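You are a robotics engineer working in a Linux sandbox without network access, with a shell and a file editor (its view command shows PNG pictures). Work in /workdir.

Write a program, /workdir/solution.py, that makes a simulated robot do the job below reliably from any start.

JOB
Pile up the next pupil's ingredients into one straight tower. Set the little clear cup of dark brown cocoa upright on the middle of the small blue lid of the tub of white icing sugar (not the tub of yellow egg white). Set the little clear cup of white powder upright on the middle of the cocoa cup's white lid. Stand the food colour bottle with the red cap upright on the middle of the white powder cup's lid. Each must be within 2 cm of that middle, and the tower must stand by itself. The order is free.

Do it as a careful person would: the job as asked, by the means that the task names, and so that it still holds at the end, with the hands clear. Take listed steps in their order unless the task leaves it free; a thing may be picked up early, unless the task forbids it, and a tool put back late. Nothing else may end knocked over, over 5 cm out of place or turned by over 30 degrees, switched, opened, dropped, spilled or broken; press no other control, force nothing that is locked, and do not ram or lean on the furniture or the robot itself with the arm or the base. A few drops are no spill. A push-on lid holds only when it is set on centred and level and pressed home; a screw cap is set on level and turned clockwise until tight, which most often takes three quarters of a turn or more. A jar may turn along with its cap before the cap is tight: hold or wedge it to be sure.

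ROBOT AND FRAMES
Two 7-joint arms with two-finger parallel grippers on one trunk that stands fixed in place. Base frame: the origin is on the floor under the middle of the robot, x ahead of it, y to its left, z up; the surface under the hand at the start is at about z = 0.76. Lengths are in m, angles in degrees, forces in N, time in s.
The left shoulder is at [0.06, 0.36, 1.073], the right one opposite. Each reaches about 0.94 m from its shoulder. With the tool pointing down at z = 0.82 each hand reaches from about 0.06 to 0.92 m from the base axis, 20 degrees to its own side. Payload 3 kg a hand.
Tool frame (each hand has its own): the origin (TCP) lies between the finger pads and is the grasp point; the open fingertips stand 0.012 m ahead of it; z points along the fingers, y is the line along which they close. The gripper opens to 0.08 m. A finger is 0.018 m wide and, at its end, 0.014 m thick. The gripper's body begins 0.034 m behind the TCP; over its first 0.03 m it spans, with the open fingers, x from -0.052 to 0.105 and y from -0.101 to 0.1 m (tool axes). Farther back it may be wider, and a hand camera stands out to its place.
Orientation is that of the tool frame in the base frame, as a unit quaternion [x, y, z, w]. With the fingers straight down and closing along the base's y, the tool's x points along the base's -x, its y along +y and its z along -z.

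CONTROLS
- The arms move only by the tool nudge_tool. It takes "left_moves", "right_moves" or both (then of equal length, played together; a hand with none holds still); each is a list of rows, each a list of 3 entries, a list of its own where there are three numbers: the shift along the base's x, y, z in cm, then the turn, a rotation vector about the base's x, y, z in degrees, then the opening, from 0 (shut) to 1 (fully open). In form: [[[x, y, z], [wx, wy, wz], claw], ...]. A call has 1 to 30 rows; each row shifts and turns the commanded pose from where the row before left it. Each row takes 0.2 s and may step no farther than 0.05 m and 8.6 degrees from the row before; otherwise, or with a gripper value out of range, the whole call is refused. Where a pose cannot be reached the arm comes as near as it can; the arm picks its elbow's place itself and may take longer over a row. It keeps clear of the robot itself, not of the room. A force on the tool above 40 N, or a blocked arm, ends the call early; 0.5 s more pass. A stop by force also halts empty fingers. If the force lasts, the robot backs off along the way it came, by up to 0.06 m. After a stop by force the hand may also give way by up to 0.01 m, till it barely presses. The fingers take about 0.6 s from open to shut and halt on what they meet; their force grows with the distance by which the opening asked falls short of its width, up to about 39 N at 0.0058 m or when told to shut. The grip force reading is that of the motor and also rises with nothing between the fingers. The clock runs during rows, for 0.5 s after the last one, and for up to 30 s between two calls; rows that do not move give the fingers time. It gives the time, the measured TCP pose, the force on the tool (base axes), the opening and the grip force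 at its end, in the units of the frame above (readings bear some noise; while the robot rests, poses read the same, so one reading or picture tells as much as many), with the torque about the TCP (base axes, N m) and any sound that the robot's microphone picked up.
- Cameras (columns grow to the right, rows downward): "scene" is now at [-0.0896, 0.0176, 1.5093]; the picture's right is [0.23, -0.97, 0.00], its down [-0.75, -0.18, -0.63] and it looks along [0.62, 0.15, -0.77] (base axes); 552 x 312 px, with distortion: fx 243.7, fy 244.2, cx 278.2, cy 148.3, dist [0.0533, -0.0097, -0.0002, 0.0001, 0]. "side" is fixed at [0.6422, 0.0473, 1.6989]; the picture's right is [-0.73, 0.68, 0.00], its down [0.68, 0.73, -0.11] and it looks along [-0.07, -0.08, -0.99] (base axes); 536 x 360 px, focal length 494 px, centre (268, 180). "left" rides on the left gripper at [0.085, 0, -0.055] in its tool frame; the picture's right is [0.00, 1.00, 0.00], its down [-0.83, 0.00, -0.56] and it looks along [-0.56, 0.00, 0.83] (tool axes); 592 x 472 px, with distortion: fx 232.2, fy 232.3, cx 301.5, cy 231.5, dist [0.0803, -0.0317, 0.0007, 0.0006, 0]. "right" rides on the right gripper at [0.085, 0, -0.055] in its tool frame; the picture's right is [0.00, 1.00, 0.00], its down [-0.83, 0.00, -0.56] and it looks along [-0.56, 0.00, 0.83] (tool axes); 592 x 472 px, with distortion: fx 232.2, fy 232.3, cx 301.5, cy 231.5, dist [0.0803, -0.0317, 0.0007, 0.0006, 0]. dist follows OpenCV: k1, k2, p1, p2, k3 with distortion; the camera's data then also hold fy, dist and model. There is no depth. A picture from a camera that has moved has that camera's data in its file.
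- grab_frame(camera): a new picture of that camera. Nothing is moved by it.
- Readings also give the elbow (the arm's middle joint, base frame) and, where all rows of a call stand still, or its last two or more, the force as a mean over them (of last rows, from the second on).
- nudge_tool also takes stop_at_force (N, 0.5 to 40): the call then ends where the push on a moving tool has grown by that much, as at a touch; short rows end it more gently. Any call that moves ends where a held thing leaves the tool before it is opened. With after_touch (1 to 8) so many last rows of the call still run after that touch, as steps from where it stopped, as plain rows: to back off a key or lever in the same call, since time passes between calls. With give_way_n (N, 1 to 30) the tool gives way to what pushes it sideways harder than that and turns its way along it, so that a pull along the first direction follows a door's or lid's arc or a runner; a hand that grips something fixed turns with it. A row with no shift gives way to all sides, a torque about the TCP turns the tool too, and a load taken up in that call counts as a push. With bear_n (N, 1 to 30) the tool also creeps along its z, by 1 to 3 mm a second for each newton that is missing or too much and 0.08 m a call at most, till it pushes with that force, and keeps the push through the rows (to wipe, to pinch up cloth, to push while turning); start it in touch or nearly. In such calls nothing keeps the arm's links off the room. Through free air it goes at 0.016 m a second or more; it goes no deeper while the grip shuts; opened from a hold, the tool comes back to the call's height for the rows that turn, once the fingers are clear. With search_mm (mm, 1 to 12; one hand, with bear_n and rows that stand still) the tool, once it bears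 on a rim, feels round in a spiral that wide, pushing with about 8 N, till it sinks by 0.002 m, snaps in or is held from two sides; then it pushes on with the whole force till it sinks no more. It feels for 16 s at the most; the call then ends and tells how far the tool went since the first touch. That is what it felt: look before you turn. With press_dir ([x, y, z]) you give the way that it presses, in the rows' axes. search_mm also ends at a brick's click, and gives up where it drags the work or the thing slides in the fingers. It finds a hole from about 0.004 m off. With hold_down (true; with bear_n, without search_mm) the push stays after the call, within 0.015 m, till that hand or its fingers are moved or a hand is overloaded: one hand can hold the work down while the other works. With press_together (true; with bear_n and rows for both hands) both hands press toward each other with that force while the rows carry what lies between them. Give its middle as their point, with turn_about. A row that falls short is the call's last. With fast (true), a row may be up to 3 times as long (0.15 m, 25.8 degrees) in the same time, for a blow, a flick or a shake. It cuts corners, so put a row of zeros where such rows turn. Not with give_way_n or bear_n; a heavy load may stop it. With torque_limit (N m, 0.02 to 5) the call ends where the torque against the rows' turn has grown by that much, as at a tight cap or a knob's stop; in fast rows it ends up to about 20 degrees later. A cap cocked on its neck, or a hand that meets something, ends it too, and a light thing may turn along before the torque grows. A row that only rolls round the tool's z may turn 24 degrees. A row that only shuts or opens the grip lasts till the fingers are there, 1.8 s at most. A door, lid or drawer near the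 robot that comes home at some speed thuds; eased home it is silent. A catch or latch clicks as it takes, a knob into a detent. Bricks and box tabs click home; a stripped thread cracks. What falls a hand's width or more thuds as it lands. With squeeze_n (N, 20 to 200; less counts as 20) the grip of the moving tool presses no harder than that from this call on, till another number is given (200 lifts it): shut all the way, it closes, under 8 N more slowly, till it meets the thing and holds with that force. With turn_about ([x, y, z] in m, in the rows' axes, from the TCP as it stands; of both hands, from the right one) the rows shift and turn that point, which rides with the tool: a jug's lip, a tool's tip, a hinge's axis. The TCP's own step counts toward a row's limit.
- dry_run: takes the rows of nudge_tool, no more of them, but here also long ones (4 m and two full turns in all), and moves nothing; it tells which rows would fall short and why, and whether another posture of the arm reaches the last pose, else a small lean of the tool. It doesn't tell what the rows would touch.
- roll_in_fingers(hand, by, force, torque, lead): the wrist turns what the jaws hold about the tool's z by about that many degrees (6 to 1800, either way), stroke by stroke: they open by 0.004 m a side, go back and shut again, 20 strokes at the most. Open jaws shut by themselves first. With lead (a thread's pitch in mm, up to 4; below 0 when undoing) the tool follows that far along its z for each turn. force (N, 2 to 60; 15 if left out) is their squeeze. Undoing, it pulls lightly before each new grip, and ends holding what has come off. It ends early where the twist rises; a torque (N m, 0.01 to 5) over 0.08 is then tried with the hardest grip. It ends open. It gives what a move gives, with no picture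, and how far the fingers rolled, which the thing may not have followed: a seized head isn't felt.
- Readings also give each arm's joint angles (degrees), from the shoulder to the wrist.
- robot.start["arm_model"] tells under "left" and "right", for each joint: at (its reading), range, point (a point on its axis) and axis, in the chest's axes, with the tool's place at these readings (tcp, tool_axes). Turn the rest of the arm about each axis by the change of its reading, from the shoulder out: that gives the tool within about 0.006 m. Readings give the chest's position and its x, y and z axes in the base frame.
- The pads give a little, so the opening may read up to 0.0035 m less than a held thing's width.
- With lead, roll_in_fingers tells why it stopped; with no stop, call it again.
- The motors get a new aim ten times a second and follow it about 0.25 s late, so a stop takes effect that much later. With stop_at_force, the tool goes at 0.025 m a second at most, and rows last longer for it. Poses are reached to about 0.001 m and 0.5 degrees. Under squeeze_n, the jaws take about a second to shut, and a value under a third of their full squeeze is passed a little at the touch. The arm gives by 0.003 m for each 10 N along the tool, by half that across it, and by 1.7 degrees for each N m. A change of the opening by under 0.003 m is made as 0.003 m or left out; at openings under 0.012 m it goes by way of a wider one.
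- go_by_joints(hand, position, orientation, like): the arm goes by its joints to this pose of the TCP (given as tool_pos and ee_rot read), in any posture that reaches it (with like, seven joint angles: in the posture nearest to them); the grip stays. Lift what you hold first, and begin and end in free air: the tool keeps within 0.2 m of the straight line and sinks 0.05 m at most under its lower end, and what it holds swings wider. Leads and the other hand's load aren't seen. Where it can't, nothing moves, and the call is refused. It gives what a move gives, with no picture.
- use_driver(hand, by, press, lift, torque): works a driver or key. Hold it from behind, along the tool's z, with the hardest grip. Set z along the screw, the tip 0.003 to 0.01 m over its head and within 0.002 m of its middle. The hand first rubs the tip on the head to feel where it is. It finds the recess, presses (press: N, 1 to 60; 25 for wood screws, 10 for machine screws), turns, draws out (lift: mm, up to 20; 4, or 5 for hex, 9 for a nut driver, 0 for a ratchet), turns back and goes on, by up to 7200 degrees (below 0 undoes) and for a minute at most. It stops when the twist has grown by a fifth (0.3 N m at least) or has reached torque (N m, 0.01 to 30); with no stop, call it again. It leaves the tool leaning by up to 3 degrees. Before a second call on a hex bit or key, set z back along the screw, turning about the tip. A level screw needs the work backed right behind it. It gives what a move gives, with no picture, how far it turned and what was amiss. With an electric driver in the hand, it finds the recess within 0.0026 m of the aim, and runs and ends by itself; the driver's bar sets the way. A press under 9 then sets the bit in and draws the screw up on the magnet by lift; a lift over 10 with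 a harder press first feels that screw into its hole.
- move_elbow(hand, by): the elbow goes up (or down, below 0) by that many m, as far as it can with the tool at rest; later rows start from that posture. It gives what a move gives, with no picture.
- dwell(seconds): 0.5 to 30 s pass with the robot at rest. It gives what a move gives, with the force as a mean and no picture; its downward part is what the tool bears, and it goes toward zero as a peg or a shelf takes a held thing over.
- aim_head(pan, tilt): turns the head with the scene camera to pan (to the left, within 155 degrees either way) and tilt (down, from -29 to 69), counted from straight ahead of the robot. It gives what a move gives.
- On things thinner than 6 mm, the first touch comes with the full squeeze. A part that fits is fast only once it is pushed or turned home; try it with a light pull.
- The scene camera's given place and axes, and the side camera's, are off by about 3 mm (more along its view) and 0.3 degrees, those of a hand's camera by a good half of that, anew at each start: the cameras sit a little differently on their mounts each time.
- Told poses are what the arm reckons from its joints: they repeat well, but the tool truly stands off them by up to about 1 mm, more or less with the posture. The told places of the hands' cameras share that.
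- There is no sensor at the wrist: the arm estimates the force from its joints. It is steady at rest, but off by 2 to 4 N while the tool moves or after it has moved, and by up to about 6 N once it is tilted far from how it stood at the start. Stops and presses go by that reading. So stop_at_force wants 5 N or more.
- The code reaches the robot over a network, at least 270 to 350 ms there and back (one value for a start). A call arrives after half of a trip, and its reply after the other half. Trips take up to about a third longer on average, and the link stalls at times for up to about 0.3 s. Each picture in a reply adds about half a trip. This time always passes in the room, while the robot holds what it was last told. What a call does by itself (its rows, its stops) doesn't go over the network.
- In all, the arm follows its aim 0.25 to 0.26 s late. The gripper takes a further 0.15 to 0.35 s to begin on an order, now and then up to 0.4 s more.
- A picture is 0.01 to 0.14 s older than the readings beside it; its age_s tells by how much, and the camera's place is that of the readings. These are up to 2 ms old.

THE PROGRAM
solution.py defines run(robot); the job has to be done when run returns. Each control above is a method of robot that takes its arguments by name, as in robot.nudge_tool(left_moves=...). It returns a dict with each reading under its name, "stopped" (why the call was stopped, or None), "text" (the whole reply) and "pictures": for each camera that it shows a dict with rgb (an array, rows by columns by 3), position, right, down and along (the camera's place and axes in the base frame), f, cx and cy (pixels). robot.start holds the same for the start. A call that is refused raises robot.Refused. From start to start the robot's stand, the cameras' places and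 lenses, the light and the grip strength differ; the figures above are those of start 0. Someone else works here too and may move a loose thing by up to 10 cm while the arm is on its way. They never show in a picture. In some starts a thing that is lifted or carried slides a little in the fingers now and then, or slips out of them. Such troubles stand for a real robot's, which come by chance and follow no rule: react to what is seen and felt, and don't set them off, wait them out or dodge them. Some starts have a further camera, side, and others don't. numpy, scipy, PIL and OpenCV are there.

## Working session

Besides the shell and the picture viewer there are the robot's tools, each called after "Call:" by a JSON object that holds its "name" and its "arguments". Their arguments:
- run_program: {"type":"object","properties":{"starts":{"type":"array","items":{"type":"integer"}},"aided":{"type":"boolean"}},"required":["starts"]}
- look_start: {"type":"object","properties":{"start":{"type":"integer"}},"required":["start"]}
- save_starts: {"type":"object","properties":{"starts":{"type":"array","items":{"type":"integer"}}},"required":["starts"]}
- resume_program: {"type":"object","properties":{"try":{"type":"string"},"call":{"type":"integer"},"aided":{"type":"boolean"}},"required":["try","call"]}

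Start 0 reads:
time: 0.0
left_tool_pos: [0.6376, 0.2237, 1.068]
left_ee_rot: [0.0, 1.0, 0.0, 0.0]
left_contact_force: [0.0, 0.0, 0.0]
left_torque: [0.0, 0.0, 0.0]
left_gripper_width: 0.0799
left_grasp_force: 0.1
left_joint angles: [7.3, 8.0, 6.2, 108.8, -1.0, 63.2, 13.9]
left_elbow: [0.1832, 0.3349, 1.374]
right_tool_pos: [0.5933, -0.3474, 1.0655]
right_ee_rot: [0.0, 1.0, 0.0, 0.0]
right_contact_force: [0.0, 0.0, 0.0]
right_torque: [0.0, 0.0, 0.0]
right_gripper_width: 0.0799
right_grasp_force: 0.1
right_joint angles: [2.1, -2.0, -0.7, 121.8, -0.1, 60.2, 1.4]
right_elbow: [0.1309, -0.3579, 1.3922]
chest position: [-0.0001, 0.0, 1.0728]
chest axes: [[1.0, -0.0002, 0.0], [0.0002, 1.0, 0.0], [0.0, 0.0, 1.0]]
head pan, tilt: [13.3, 50.7]
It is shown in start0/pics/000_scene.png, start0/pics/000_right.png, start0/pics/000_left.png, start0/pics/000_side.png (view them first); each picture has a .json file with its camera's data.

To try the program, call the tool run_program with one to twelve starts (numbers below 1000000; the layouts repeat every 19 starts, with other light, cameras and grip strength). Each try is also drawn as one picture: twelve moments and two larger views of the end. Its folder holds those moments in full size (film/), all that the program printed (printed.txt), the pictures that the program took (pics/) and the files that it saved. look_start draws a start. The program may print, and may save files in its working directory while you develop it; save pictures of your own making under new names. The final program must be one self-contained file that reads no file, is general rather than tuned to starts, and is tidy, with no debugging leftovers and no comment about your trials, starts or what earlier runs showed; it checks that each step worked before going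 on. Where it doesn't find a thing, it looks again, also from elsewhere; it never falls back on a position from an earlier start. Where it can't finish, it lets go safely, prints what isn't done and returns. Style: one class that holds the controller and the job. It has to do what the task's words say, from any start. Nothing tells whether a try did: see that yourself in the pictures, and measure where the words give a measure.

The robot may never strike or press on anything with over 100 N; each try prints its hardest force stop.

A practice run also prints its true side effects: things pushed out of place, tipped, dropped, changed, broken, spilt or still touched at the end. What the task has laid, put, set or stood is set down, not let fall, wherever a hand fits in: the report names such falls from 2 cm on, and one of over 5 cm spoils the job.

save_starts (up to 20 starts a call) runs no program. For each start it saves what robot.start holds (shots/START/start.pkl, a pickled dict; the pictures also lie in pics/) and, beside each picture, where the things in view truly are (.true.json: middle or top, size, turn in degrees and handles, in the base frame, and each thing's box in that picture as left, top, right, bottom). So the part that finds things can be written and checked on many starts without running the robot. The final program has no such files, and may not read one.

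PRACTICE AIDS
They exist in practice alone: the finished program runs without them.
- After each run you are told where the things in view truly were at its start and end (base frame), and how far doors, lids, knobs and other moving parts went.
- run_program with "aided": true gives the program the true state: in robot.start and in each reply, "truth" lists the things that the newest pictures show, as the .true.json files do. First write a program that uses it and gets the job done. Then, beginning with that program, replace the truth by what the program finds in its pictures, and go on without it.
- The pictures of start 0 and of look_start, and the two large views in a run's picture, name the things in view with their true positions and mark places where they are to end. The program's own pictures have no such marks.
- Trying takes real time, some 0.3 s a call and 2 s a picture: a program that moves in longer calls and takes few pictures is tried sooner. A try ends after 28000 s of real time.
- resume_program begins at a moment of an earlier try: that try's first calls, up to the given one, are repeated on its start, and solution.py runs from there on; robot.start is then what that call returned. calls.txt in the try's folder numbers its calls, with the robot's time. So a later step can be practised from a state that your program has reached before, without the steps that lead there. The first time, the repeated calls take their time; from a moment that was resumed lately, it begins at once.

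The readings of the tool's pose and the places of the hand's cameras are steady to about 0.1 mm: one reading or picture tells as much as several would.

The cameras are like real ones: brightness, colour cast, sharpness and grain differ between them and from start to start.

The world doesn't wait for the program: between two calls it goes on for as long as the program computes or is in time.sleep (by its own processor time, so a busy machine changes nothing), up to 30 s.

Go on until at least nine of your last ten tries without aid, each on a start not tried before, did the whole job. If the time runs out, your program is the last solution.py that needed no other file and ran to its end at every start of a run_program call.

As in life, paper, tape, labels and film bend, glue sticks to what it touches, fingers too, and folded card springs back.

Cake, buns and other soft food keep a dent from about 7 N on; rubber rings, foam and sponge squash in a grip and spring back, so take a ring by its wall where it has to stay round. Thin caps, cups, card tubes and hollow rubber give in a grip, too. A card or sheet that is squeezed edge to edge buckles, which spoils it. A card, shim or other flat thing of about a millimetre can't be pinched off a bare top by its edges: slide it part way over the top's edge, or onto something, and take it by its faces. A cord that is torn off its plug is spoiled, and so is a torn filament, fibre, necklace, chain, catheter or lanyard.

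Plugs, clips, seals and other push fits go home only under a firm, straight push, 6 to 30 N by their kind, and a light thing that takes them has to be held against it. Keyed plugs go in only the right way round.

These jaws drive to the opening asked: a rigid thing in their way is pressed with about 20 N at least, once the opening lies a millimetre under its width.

```bash
cd /workdir; ls -laR . | head -50; for f in start0/pics/*.json; do echo $f; cat $f; echo; done; nproc; python3 -V
```

```text
.:
total 16
drwxr-xr-x  4 agent agent 4096 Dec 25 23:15 .
drwxr-xr-x 22 root  root  4096 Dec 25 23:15 ..
drwxr-xr-x  2 agent agent 4096 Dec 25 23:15 pics
drwxr-xr-x  3 agent agent 4096 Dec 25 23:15 start0

./pics:
total 8
drwxr-xr-x 2 agent agent 4096 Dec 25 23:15 .
drwxr-xr-x 4 agent agent 4096 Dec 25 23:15 ..

./start0:
total 12
drwxr-xr-x 3 agent agent 4096 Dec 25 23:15 .
drwxr-xr-x 4 agent agent 4096 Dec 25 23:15 ..
drwxr-xr-x 2 agent agent 4096 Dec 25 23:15 pics

./start0/pics:
total 1280
drwxr-xr-x 2 agent agent   4096 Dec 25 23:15 .
drwxr-xr-x 3 agent agent   4096 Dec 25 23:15 ..
-rw-r--r-- 1 agent agent    274 Jan  1  1970 000_left.json
-rw-r--r-- 1 agent agent 371485 Jan  1  1970 000_left.png
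-rw-r--r-- 1 agent agent    276 Jan  1  1970 000_right.json
-rw-r--r-- 1 agent agent 351475 Jan  1  1970 000_right.png
-rw-r--r-- 1 agent agent    275 Jan  1  1970 000_scene.json
-rw-r--r-- 1 agent agent 265928 Jan  1  1970 000_scene.png
-rw-r--r-- 1 agent agent    198 Jan  1  1970 000_side.json
-rw-r--r-- 1 agent agent 293995 Jan  1  1970 000_side.png
start0/pics/000_left.json
{"position": [0.5529, 0.2245, 1.1228], "right": [-0.0011, 1.0, -0.0003], "down": [0.8273, 0.0011, 0.5617], "along": [0.5617, 0.0003, -0.8273], "f": 232.2, "cx": 301.5, "cy": 231.5, "fy": 232.3, "dist": [0.0803, -0.0317, 0.0007, 0.0006, 0], "model": "radial", "age_s": 0.033}
start0/pics/000_right.json
{"position": [0.5082, -0.3481, 1.1199], "right": [-0.0005, 1.0, -0.0005], "down": [0.8276, 0.0008, 0.5613], "along": [0.5613, -0.0001, -0.8276], "f": 232.2, "cx": 301.5, "cy": 231.5, "fy": 232.3, "dist": [0.0803, -0.0317, 0.0007, 0.0006, 0], "model": "radial", "age_s": 0.026}
start0/pics/000_scene.json
{"position": [-0.0896, 0.0176, 1.5093], "right": [0.2299, -0.9732, 0.0], "down": [-0.7526, -0.1778, -0.634], "along": [0.617, 0.1458, -0.7733], "f": 243.7, "cx": 278.2, "cy": 148.3, "fy": 244.2, "dist": [0.0533, -0.0097, -0.0002, 0.0001, 0], "model": "radial", "age_s": 0.05}
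start0/pics/000_side.json
{"position": [0.6422, 0.0473, 1.6989], "right": [-0.7337, 0.6795, 0.0], "down": [0.6755, 0.7293, -0.1082], "along": [-0.0736, -0.0794, -0.9941], "f": 494.5, "cx": 268.0, "cy": 180.0, "age_s": 0.028}
2
Python 3.13.15
```

View /workdir/start0/pics/000_scene.png

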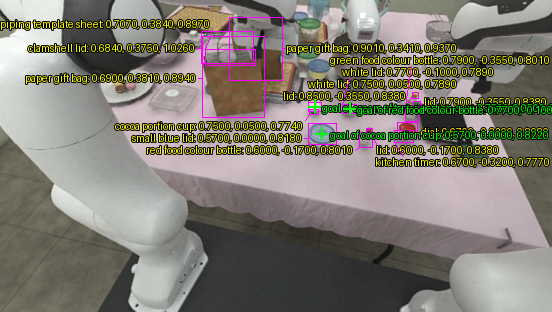

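View /workdir/start0/pics/000_right.png

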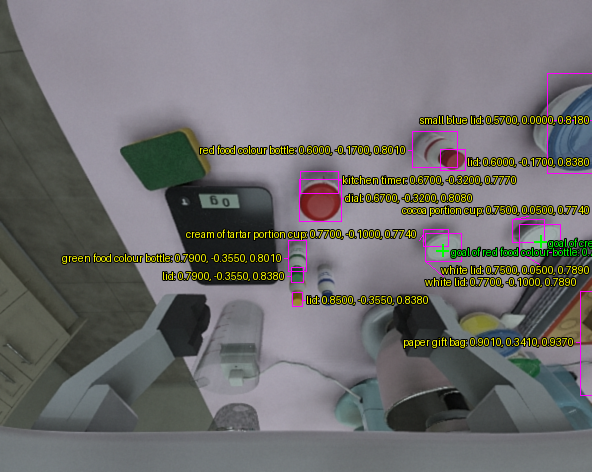

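View /workdir/start0/pics/000_left.png

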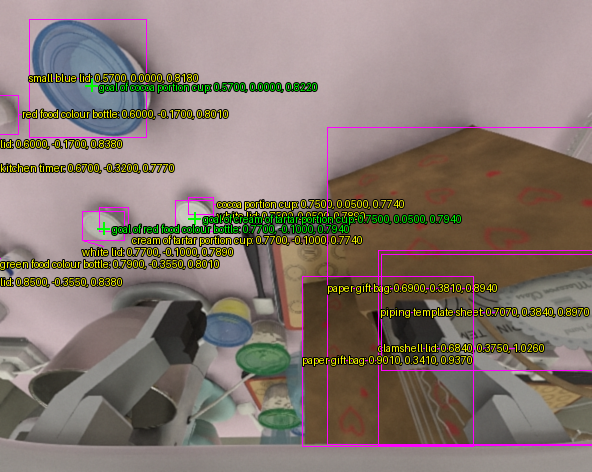

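View /workdir/start0/pics/000_side.png

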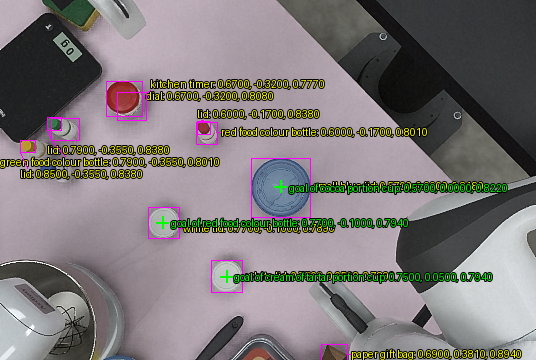

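Call:
{"name": "save_starts", "arguments": {"starts": [0,1,2,3,4,5,6,7,8,9,10,11,12,13,14,15,16,17,18,19]}}

```text
shots/0: start.pkl, pics/000_scene.true.json, pics/000_right.true.json, pics/000_left.true.json, pics/000_side.true.json
shots/1: start.pkl, pics/000_scene.true.json, pics/000_right.true.json, pics/000_left.true.json, pics/000_side.true.json
shots/2: start.pkl, pics/000_scene.true.json, pics/000_right.true.json, pics/000_left.true.json, pics/000_side.true.json
shots/3: start.pkl, pics/000_scene.true.json, pics/000_right.true.json, pics/000_left.true.json, pics/000_side.true.json
shots/4: start.pkl, pics/000_scene.true.json, pics/000_right.true.json, pics/000_left.true.json, pics/000_side.true.json
shots/5: start.pkl, pics/000_scene.true.json, pics/000_right.true.json, pics/000_left.true.json, pics/000_side.true.json
shots/6: start.pkl, pics/000_scene.true.json, pics/000_right.true.json, pics/000_left.true.json, pics/000_side.true.json
shots/7: start.pkl, pics/000_scene.true.json, pics/000_right.true.json, pics/000_left.true.json, pics/000_side.true.json
shots/8: start.pkl, pics/000_scene.true.json, pics/000_right.true.json, pics/000_left.true.json, pics/000_side.true.json
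shots/9: start.pkl, pics/000_scene.true.json, pics/000_right.true.json, pics/000_left.true.json, pics/000_side.true.json
shots/10: start.pkl, pics/000_scene.true.json, pics/000_right.true.json, pics/000_left.true.json, pics/000_side.true.json
shots/11: start.pkl, pics/000_scene.true.json, pics/000_right.true.json, pics/000_left.true.json, pics/000_side.true.json
shots/12: start.pkl, pics/000_scene.true.json, pics/000_right.true.json, pics/000_left.true.json, pics/000_side.true.json
shots/13: start.pkl, pics/000_scene.true.json, pics/000_right.true.json, pics/000_left.true.json, pics/000_side.true.json
shots/14: start.pkl, pics/000_scene.true.json, pics/000_right.true.json, pics/000_left.true.json, pics/000_side.true.json
shots/15: start.pkl, pics/000_scene.true.json, pics/000_right.true.json, pics/000_left.true.json, pics/000_side.true.json
shots/16: start.pkl, pics/000_scene.true.json, pics/000_right.true.json, pics/000_left.true.json, pics/000_side.true.json
shots/17: start.pkl, pics/000_scene.true.json, pics/000_right.true.json, pics/000_left.true.json, pics/000_side.true.json
shots/18: start.pkl, pics/000_scene.true.json, pics/000_right.true.json, pics/000_left.true.json, pics/000_side.true.json
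shots/19: start.pkl, pics/000_scene.true.json, pics/000_right.true.json, pics/000_left.true.json, pics/000_side.true.json
```

```bash
cd /workdir; ls shots/0 shots/0/pics; python3 -c "
import pickle,json
s=pickle.load(open('shots/0/start.pkl','rb'))
for k,v in s.items():
    if k=='pictures':
        for c,p in v.items(): print(c,{a:(b if a!='rgb' else b.shape) for a,b in p.items()})
    else: print(k,':',v)
"; cat shots/0/pics/000_scene.true.json; echo; cat shots/0/pics/000_right.true.json
```

```text
shots/0:
pics
start.pkl

shots/0/pics:
000_left.json
000_left.png
000_left.true.json
000_right.json
000_right.png
000_right.true.json
000_scene.json
000_scene.png
000_scene.true.json
000_side.json
000_side.png
000_side.true.json
stopped : None
text : time: 0.0
left_tool_pos: [0.6376, 0.2237, 1.068]
left_ee_rot: [0.0, 1.0, 0.0, 0.0]
left_contact_force: [0.0, 0.0, 0.0]
left_torque: [0.0, 0.0, 0.0]
left_gripper_width: 0.0799
left_grasp_force: 0.1
left_joint angles: [7.3, 8.0, 6.2, 108.8, -1.0, 63.2, 13.9]
left_elbow: [0.1832, 0.3349, 1.374]
right_tool_pos: [0.5933, -0.3474, 1.0655]
right_ee_rot: [0.0, 1.0, 0.0, 0.0]
right_contact_force: [0.0, 0.0, 0.0]
right_torque: [0.0, 0.0, 0.0]
right_gripper_width: 0.0799
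right_grasp_force: 0.1
right_joint angles: [2.1, -2.0, -0.7, 121.8, -0.1, 60.2, 1.4]
right_elbow: [0.1309, -0.3579, 1.3922]
chest position: [-0.0001, 0.0, 1.0728]
chest axes: [[1.0, -0.0002, 0.0], [0.0002, 1.0, 0.0], [0.0, 0.0, 1.0]]
head pan, tilt: [13.3, 50.7]
time : 0.0
left_tool_pos : [0.6376, 0.2237, 1.068]
left_ee_rot : [0.0, 1.0, 0.0, 0.0]
left_contact_force : [0.0, 0.0, 0.0]
left_torque : [0.0, 0.0, 0.0]
left_gripper_width : 0.0799
left_grasp_force : 0.1
left_joint angles : [7.3, 8.0, 6.2, 108.8, -1.0, 63.2, 13.9]
left_elbow : [0.1832, 0.3349, 1.374]
right_tool_pos : [0.5933, -0.3474, 1.0655]
right_ee_rot : [0.0, 1.0, 0.0, 0.0]
right_contact_force : [0.0, 0.0, 0.0]
right_torque : [0.0, 0.0, 0.0]
right_gripper_width : 0.0799
right_grasp_force : 0.1
right_joint angles : [2.1, -2.0, -0.7, 121.8, -0.1, 60.2, 1.4]
right_elbow : [0.1309, -0.3579, 1.3922]
chest position : [-0.0001, 0.0, 1.0728]
chest axes : [[1.0, -0.0002, 0.0], [0.0002, 1.0, 0.0], [0.0, 0.0, 1.0]]
head pan, tilt : [13.3, 50.7]
scene {'position': array([-0.0896,  0.0176,  1.5093]), 'right': array([ 0.2299, -0.9732,  0.    ]), 'down': array([-0.7526, -0.1778, -0.634 ]), 'along': array([ 0.617 ,  0.1458, -0.7733]), 'f': 243.7, 'cx': 278.2, 'cy': 148.3, 'fy': 244.2, 'dist': array([ 0.0533, -0.0097, -0.0002,  0.0001,  0.    ]), 'model': 'radial', 'age_s': 0.05, 'rgb': (312, 552, 3)}
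right {'position': array([ 0.5082, -0.3481,  1.1199]), 'right': array([-5.e-04,  1.e+00, -5.e-04]), 'down': array([8.276e-01, 8.000e-04, 5.613e-01]), 'along': array([ 5.613e-01, -1.000e-04, -8.276e-01]), 'f': 232.2, 'cx': 301.5, 'cy': 231.5, 'fy': 232.3, 'dist': array([ 0.0803, -0.0317,  0.0007,  0.0006,  0.    ]), 'model': 'radial', 'age_s': 0.026, 'rgb': (472, 592, 3)}
left {'position': array([0.5529, 0.2245, 1.1228]), 'right': array([-1.1e-03,  1.0e+00, -3.0e-04]), 'down': array([0.8273, 0.0011, 0.5617]), 'along': array([ 5.617e-01,  3.000e-04, -8.273e-01]), 'f': 232.2, 'cx': 301.5, 'cy': 231.5, 'fy': 232.3, 'dist': array([ 0.0803, -0.0317,  0.0007,  0.0006,  0.    ]), 'model': 'radial', 'age_s': 0.033, 'rgb': (472, 592, 3)}
side {'position': array([0.6422, 0.0473, 1.6989]), 'right': array([-0.7337,  0.6795,  0.    ]), 'down': array([ 0.6755,  0.7293, -0.1082]), 'along': array([-0.0736, -0.0794, -0.9941]), 'f': 494.5, 'cx': 268.0, 'cy': 180.0, 'age_s': 0.028, 'rgb': (360, 536, 3)}
arm_model : {'left': {'at': [7.31, 8.02, 6.24, 108.83, -0.96, 63.2, 13.94], 'range': [[-164.0, 164.0], [-99.0, 99.0], [-164.0, 164.0], [6.0, 174.0], [-164.0, 164.0], [-33.0, 179.0], [-209.0, 119.0]], 'point': [[0.06, 0.36, 0.0], [0.06, 0.36, 0.0], [0.1037, 0.3544, 0.3129], [0.1831, 0.3352, 0.3015], [0.5522, 0.2451, 0.2019], [0.5522, 0.2451, 0.2019], [0.6377, 0.2239, 0.0949]], 'axis': [[0.0, 0.0, -1.0], [0.1272, 0.9919, 0.0], [-0.1384, 0.0178, -0.9902], [0.2332, 0.9723, -0.0152], [-0.8663, 0.2148, 0.4509], [0.2406, 0.9706, -0.0002], [0.0, 0.0002, 1.0]], 'slides': [False, False, False, False, False, False, False], 'tcp': [0.6377, 0.2239, -0.0051], 'tool_axes': [[-1.0, -0.0004, 0.0], [-0.0004, 1.0, -0.0002], [0.0, -0.0002, -1.0]]}, 'right': {'at': [2.11, -2.01, -0.73, 121.81, -0.06, 60.21, 1.42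], 'range': [[-164.0, 164.0], [-99.0, 99.0], [-164.0, 164.0], [6.0, 174.0], [-164.0, 164.0], [-33.0, 179.0], [-209.0, 119.0]], 'point': [[0.06, -0.36, 0.0], [0.06, -0.36, 0.0], [0.0489, -0.3604, 0.3158], [0.1314, -0.3584, 0.3187], [0.5055, -0.3493, 0.1994], [0.5055, -0.3493, 0.1994], [0.5934, -0.3472, 0.0924]], 'axis': [[0.0, 0.0, 1.0], [-0.0369, 0.9993, 0.0], [-0.035, -0.0013, 0.9994], [-0.0242, 0.9997, 0.0004], [0.8675, 0.0212, -0.4971], [-0.0247, 0.9997, -0.0004], [-0.0003, -0.0004, -1.0]], 'slides': [False, False, False, False, False, False, False], 'tcp': [0.5934, -0.3472, -0.0076], 'tool_axes': [[-1.0, 0.0, 0.0003], [0.0, 1.0, -0.0004], [-0.0003, -0.0004, -1.0]]}}
{"time_s": 0.0, "things": [{"name": "cocoa portion cup", "centre": [0.75, 0.05, 0.774], "size": [0.052, 0.05, 0.028], "yaw": -90.0, "tilt": 0, "foot_top_z": [0.76, 0.788], "box": [309, 109, 318, 114]}, {"name": "small blue lid", "centre": [0.57, 0.0, 0.818], "size": [0.109, 0.109, 0.008], "yaw": -90.0, "tilt": 0, "foot_top_z": [0.814, 0.821], "box": [308, 123, 336, 144]}, {"name": "cream of tartar portion cup", "centre": [0.77, -0.1, 0.774], "size": [0.052, 0.05, 0.028], "yaw": -90.0, "tilt": 0, "foot_top_z": [0.76, 0.788]}, {"name": "white lid", "centre": [0.75, 0.05, 0.789], "size": [0.06, 0.06, 0.005], "yaw": -90.0, "tilt": 0, "foot_top_z": [0.786, 0.791], "box": [308, 102, 321, 111]}, {"name": "red food colour bottle", "centre": [0.6, -0.17, 0.801], "size": [0.032, 0.032, 0.083], "yaw": -90.0, "tilt": 0, "foot_top_z": [0.76, 0.843], "box": [359, 132, 372, 147]}, {"name": "white lid", "centre": [0.77, -0.1, 0.789], "size": [0.06, 0.06, 0.005], "yaw": -90.0, "tilt": 0, "foot_top_z": [0.786, 0.791], "box": [342, 104, 356, 113]}, {"name": "clamshell lid", "centre": [0.684, 0.375, 1.026], "handles": [[0.695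, 0.38, 1.101]], "moves": "turns", "axis": [0.37, -0.93, 0.0], "pivot": [0.698, 0.38, 0.932], "now": 180.0, "shut_open": [0.0, 180.0], "box": [201, 31, 253, 63]}, {"name": "paper gift bag", "centre": [0.69, 0.381, 0.894], "corners": [[0.756, 0.296, 0.876], [0.681, 0.482, 0.818], [0.626, 0.459, 0.934], [0.701, 0.274, 0.895]], "top_z": 1.081, "box": [202, 36, 264, 117]}, {"name": "piping template sheet", "centre": [0.707, 0.384, 0.897], "corners": [[0.752, 0.305, 0.828], [0.684, 0.472, 0.828], [0.664, 0.464, 1.012], [0.731, 0.297, 1.012]], "top_z": 1.036, "own_corners": [[0.672, 0.467, 0.76], [0.739, 0.3, 0.76], [0.731, 0.297, 1.036], [0.663, 0.464, 1.036]], "lies_open": 0.15, "box": [205, 49, 255, 65]}, {"name": "dial", "centre": [0.67, -0.32, 0.808], "moves": "turns", "axis": [0.0, 0.0, -1.0], "pivot": [0.67, -0.32, 0.799], "now": 0.0, "shut_open": [0.0, 355.0], "box": [397, 122, 417, 137]}, {"name": "lid", "centre": [0.6, -0.17, 0.838], "size": [0.02, 0.02, 0.016], "yaw": -90.0, "tilt": 0, "foot_top_z": [0.83, 0.846], "box": [366, 128, 372, 134]}, {"name": "lid", "centre": [0.79, -0.355, 0.838], "size": [0.02, 0.02, 0.016], "yaw": -82.0, "tilt": 0, "foot_top_z": [0.83, 0.846], "box": [413, 101, 420, 107]}, {"name": "kitchen timer", "centre": [0.67, -0.32, 0.777], "size": [0.062, 0.062, 0.034], "yaw": -100.0, "tilt": 0, "foot_top_z": [0.76, 0.794], "box": [394, 130, 413, 142]}, {"name": "paper gift bag", "centre": [0.901, 0.341, 0.937], "corners": [[0.955, 0.249, 0.879], [0.908, 0.443, 0.978], [0.849, 0.428, 0.899], [0.897, 0.235, 0.938]], "top_z": 1.128, "box": [229, 17, 282, 80]}, {"name": "green food colour bottle", "centre": [0.79, -0.355, 0.801], "size": [0.032, 0.032, 0.083], "yaw": -82.0, "tilt": 0, "foot_top_z": [0.76, 0.843], "box": [405, 106, 418, 121]}, {"name":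 "lid", "centre": [0.85, -0.355, 0.838], "size": [0.02, 0.02, 0.016], "yaw": -66.0, "tilt": 0, "foot_top_z": [0.83, 0.846], "box": [412, 92, 418, 98]}]}
{"time_s": 0.0, "things": [{"name": "cocoa portion cup", "centre": [0.75, 0.05, 0.774], "size": [0.052, 0.05, 0.028], "yaw": -90.0, "tilt": 0, "foot_top_z": [0.76, 0.788], "box": [512, 219, 544, 242]}, {"name": "small blue lid", "centre": [0.57, 0.0, 0.818], "size": [0.109, 0.109, 0.008], "yaw": -90.0, "tilt": 0, "foot_top_z": [0.814, 0.821], "box": [547, 73, 653, 173]}, {"name": "cream of tartar portion cup", "centre": [0.77, -0.1, 0.774], "size": [0.052, 0.05, 0.028], "yaw": -90.0, "tilt": 0, "foot_top_z": [0.76, 0.788], "box": [423, 229, 448, 246]}, {"name": "white lid", "centre": [0.75, 0.05, 0.789], "size": [0.06, 0.06, 0.005], "yaw": -90.0, "tilt": 0, "foot_top_z": [0.786, 0.791], "box": [519, 224, 560, 252]}, {"name": "red food colour bottle", "centre": [0.6, -0.17, 0.801], "size": [0.032, 0.032, 0.083], "yaw": -90.0, "tilt": 0, "foot_top_z": [0.76, 0.843], "box": [412, 131, 457, 167]}, {"name": "white lid", "centre": [0.77, -0.1, 0.789], "size": [0.06, 0.06, 0.005], "yaw": -90.0, "tilt": 0, "foot_top_z": [0.786, 0.791], "box": [425, 233, 461, 261]}, {"name": "clamshell lid", "centre": [0.684, 0.375, 1.026], "handles": [[0.695, 0.38, 1.101]], "moves": "turns", "axis": [0.37, -0.93, 0.0], "pivot": [0.698, 0.38, 0.932], "now": 180.0, "shut_open": [0.0, 180.0]}, {"name": "paper gift bag", "centre": [0.69, 0.381, 0.894], "corners": [[0.756, 0.296, 0.876], [0.681, 0.482, 0.818], [0.626, 0.459, 0.934], [0.701, 0.274, 0.895]], "top_z": 1.081}, {"name": "piping template sheet", "centre": [0.707, 0.384, 0.897], "corners": [[0.752, 0.305, 0.828], [0.684, 0.472, 0.828], [0.664, 0.464, 1.012], [0.731, 0.297, 1.012]], "top_z":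 1.036, "own_corners": [[0.672, 0.467, 0.76], [0.739, 0.3, 0.76], [0.731, 0.297, 1.036], [0.663, 0.464, 1.036]], "lies_open": 0.15}, {"name": "dial", "centre": [0.67, -0.32, 0.808], "moves": "turns", "axis": [0.0, 0.0, -1.0], "pivot": [0.67, -0.32, 0.799], "now": 0.0, "shut_open": [0.0, 355.0], "box": [299, 179, 341, 221]}, {"name": "lid", "centre": [0.6, -0.17, 0.838], "size": [0.02, 0.02, 0.016], "yaw": -90.0, "tilt": 0, "foot_top_z": [0.83, 0.846], "box": [440, 149, 465, 170]}, {"name": "lid", "centre": [0.79, -0.355, 0.838], "size": [0.02, 0.02, 0.016], "yaw": -82.0, "tilt": 0, "foot_top_z": [0.83, 0.846], "box": [291, 267, 303, 282]}, {"name": "kitchen timer", "centre": [0.67, -0.32, 0.777], "size": [0.062, 0.062, 0.034], "yaw": -100.0, "tilt": 0, "foot_top_z": [0.76, 0.794], "box": [300, 171, 338, 193]}, {"name": "paper gift bag", "centre": [0.901, 0.341, 0.937], "corners": [[0.955, 0.249, 0.879], [0.908, 0.443, 0.978], [0.849, 0.428, 0.899], [0.897, 0.235, 0.938]], "top_z": 1.128, "box": [580, 291, 653, 395]}, {"name": "green food colour bottle", "centre": [0.79, -0.355, 0.801], "size": [0.032, 0.032, 0.083], "yaw": -82.0, "tilt": 0, "foot_top_z": [0.76, 0.843], "box": [288, 240, 306, 271]}, {"name": "lid", "centre": [0.85, -0.355, 0.838], "size": [0.02, 0.02, 0.016], "yaw": -66.0, "tilt": 0, "foot_top_z": [0.83, 0.846], "box": [292, 292, 302, 306]}]}
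```

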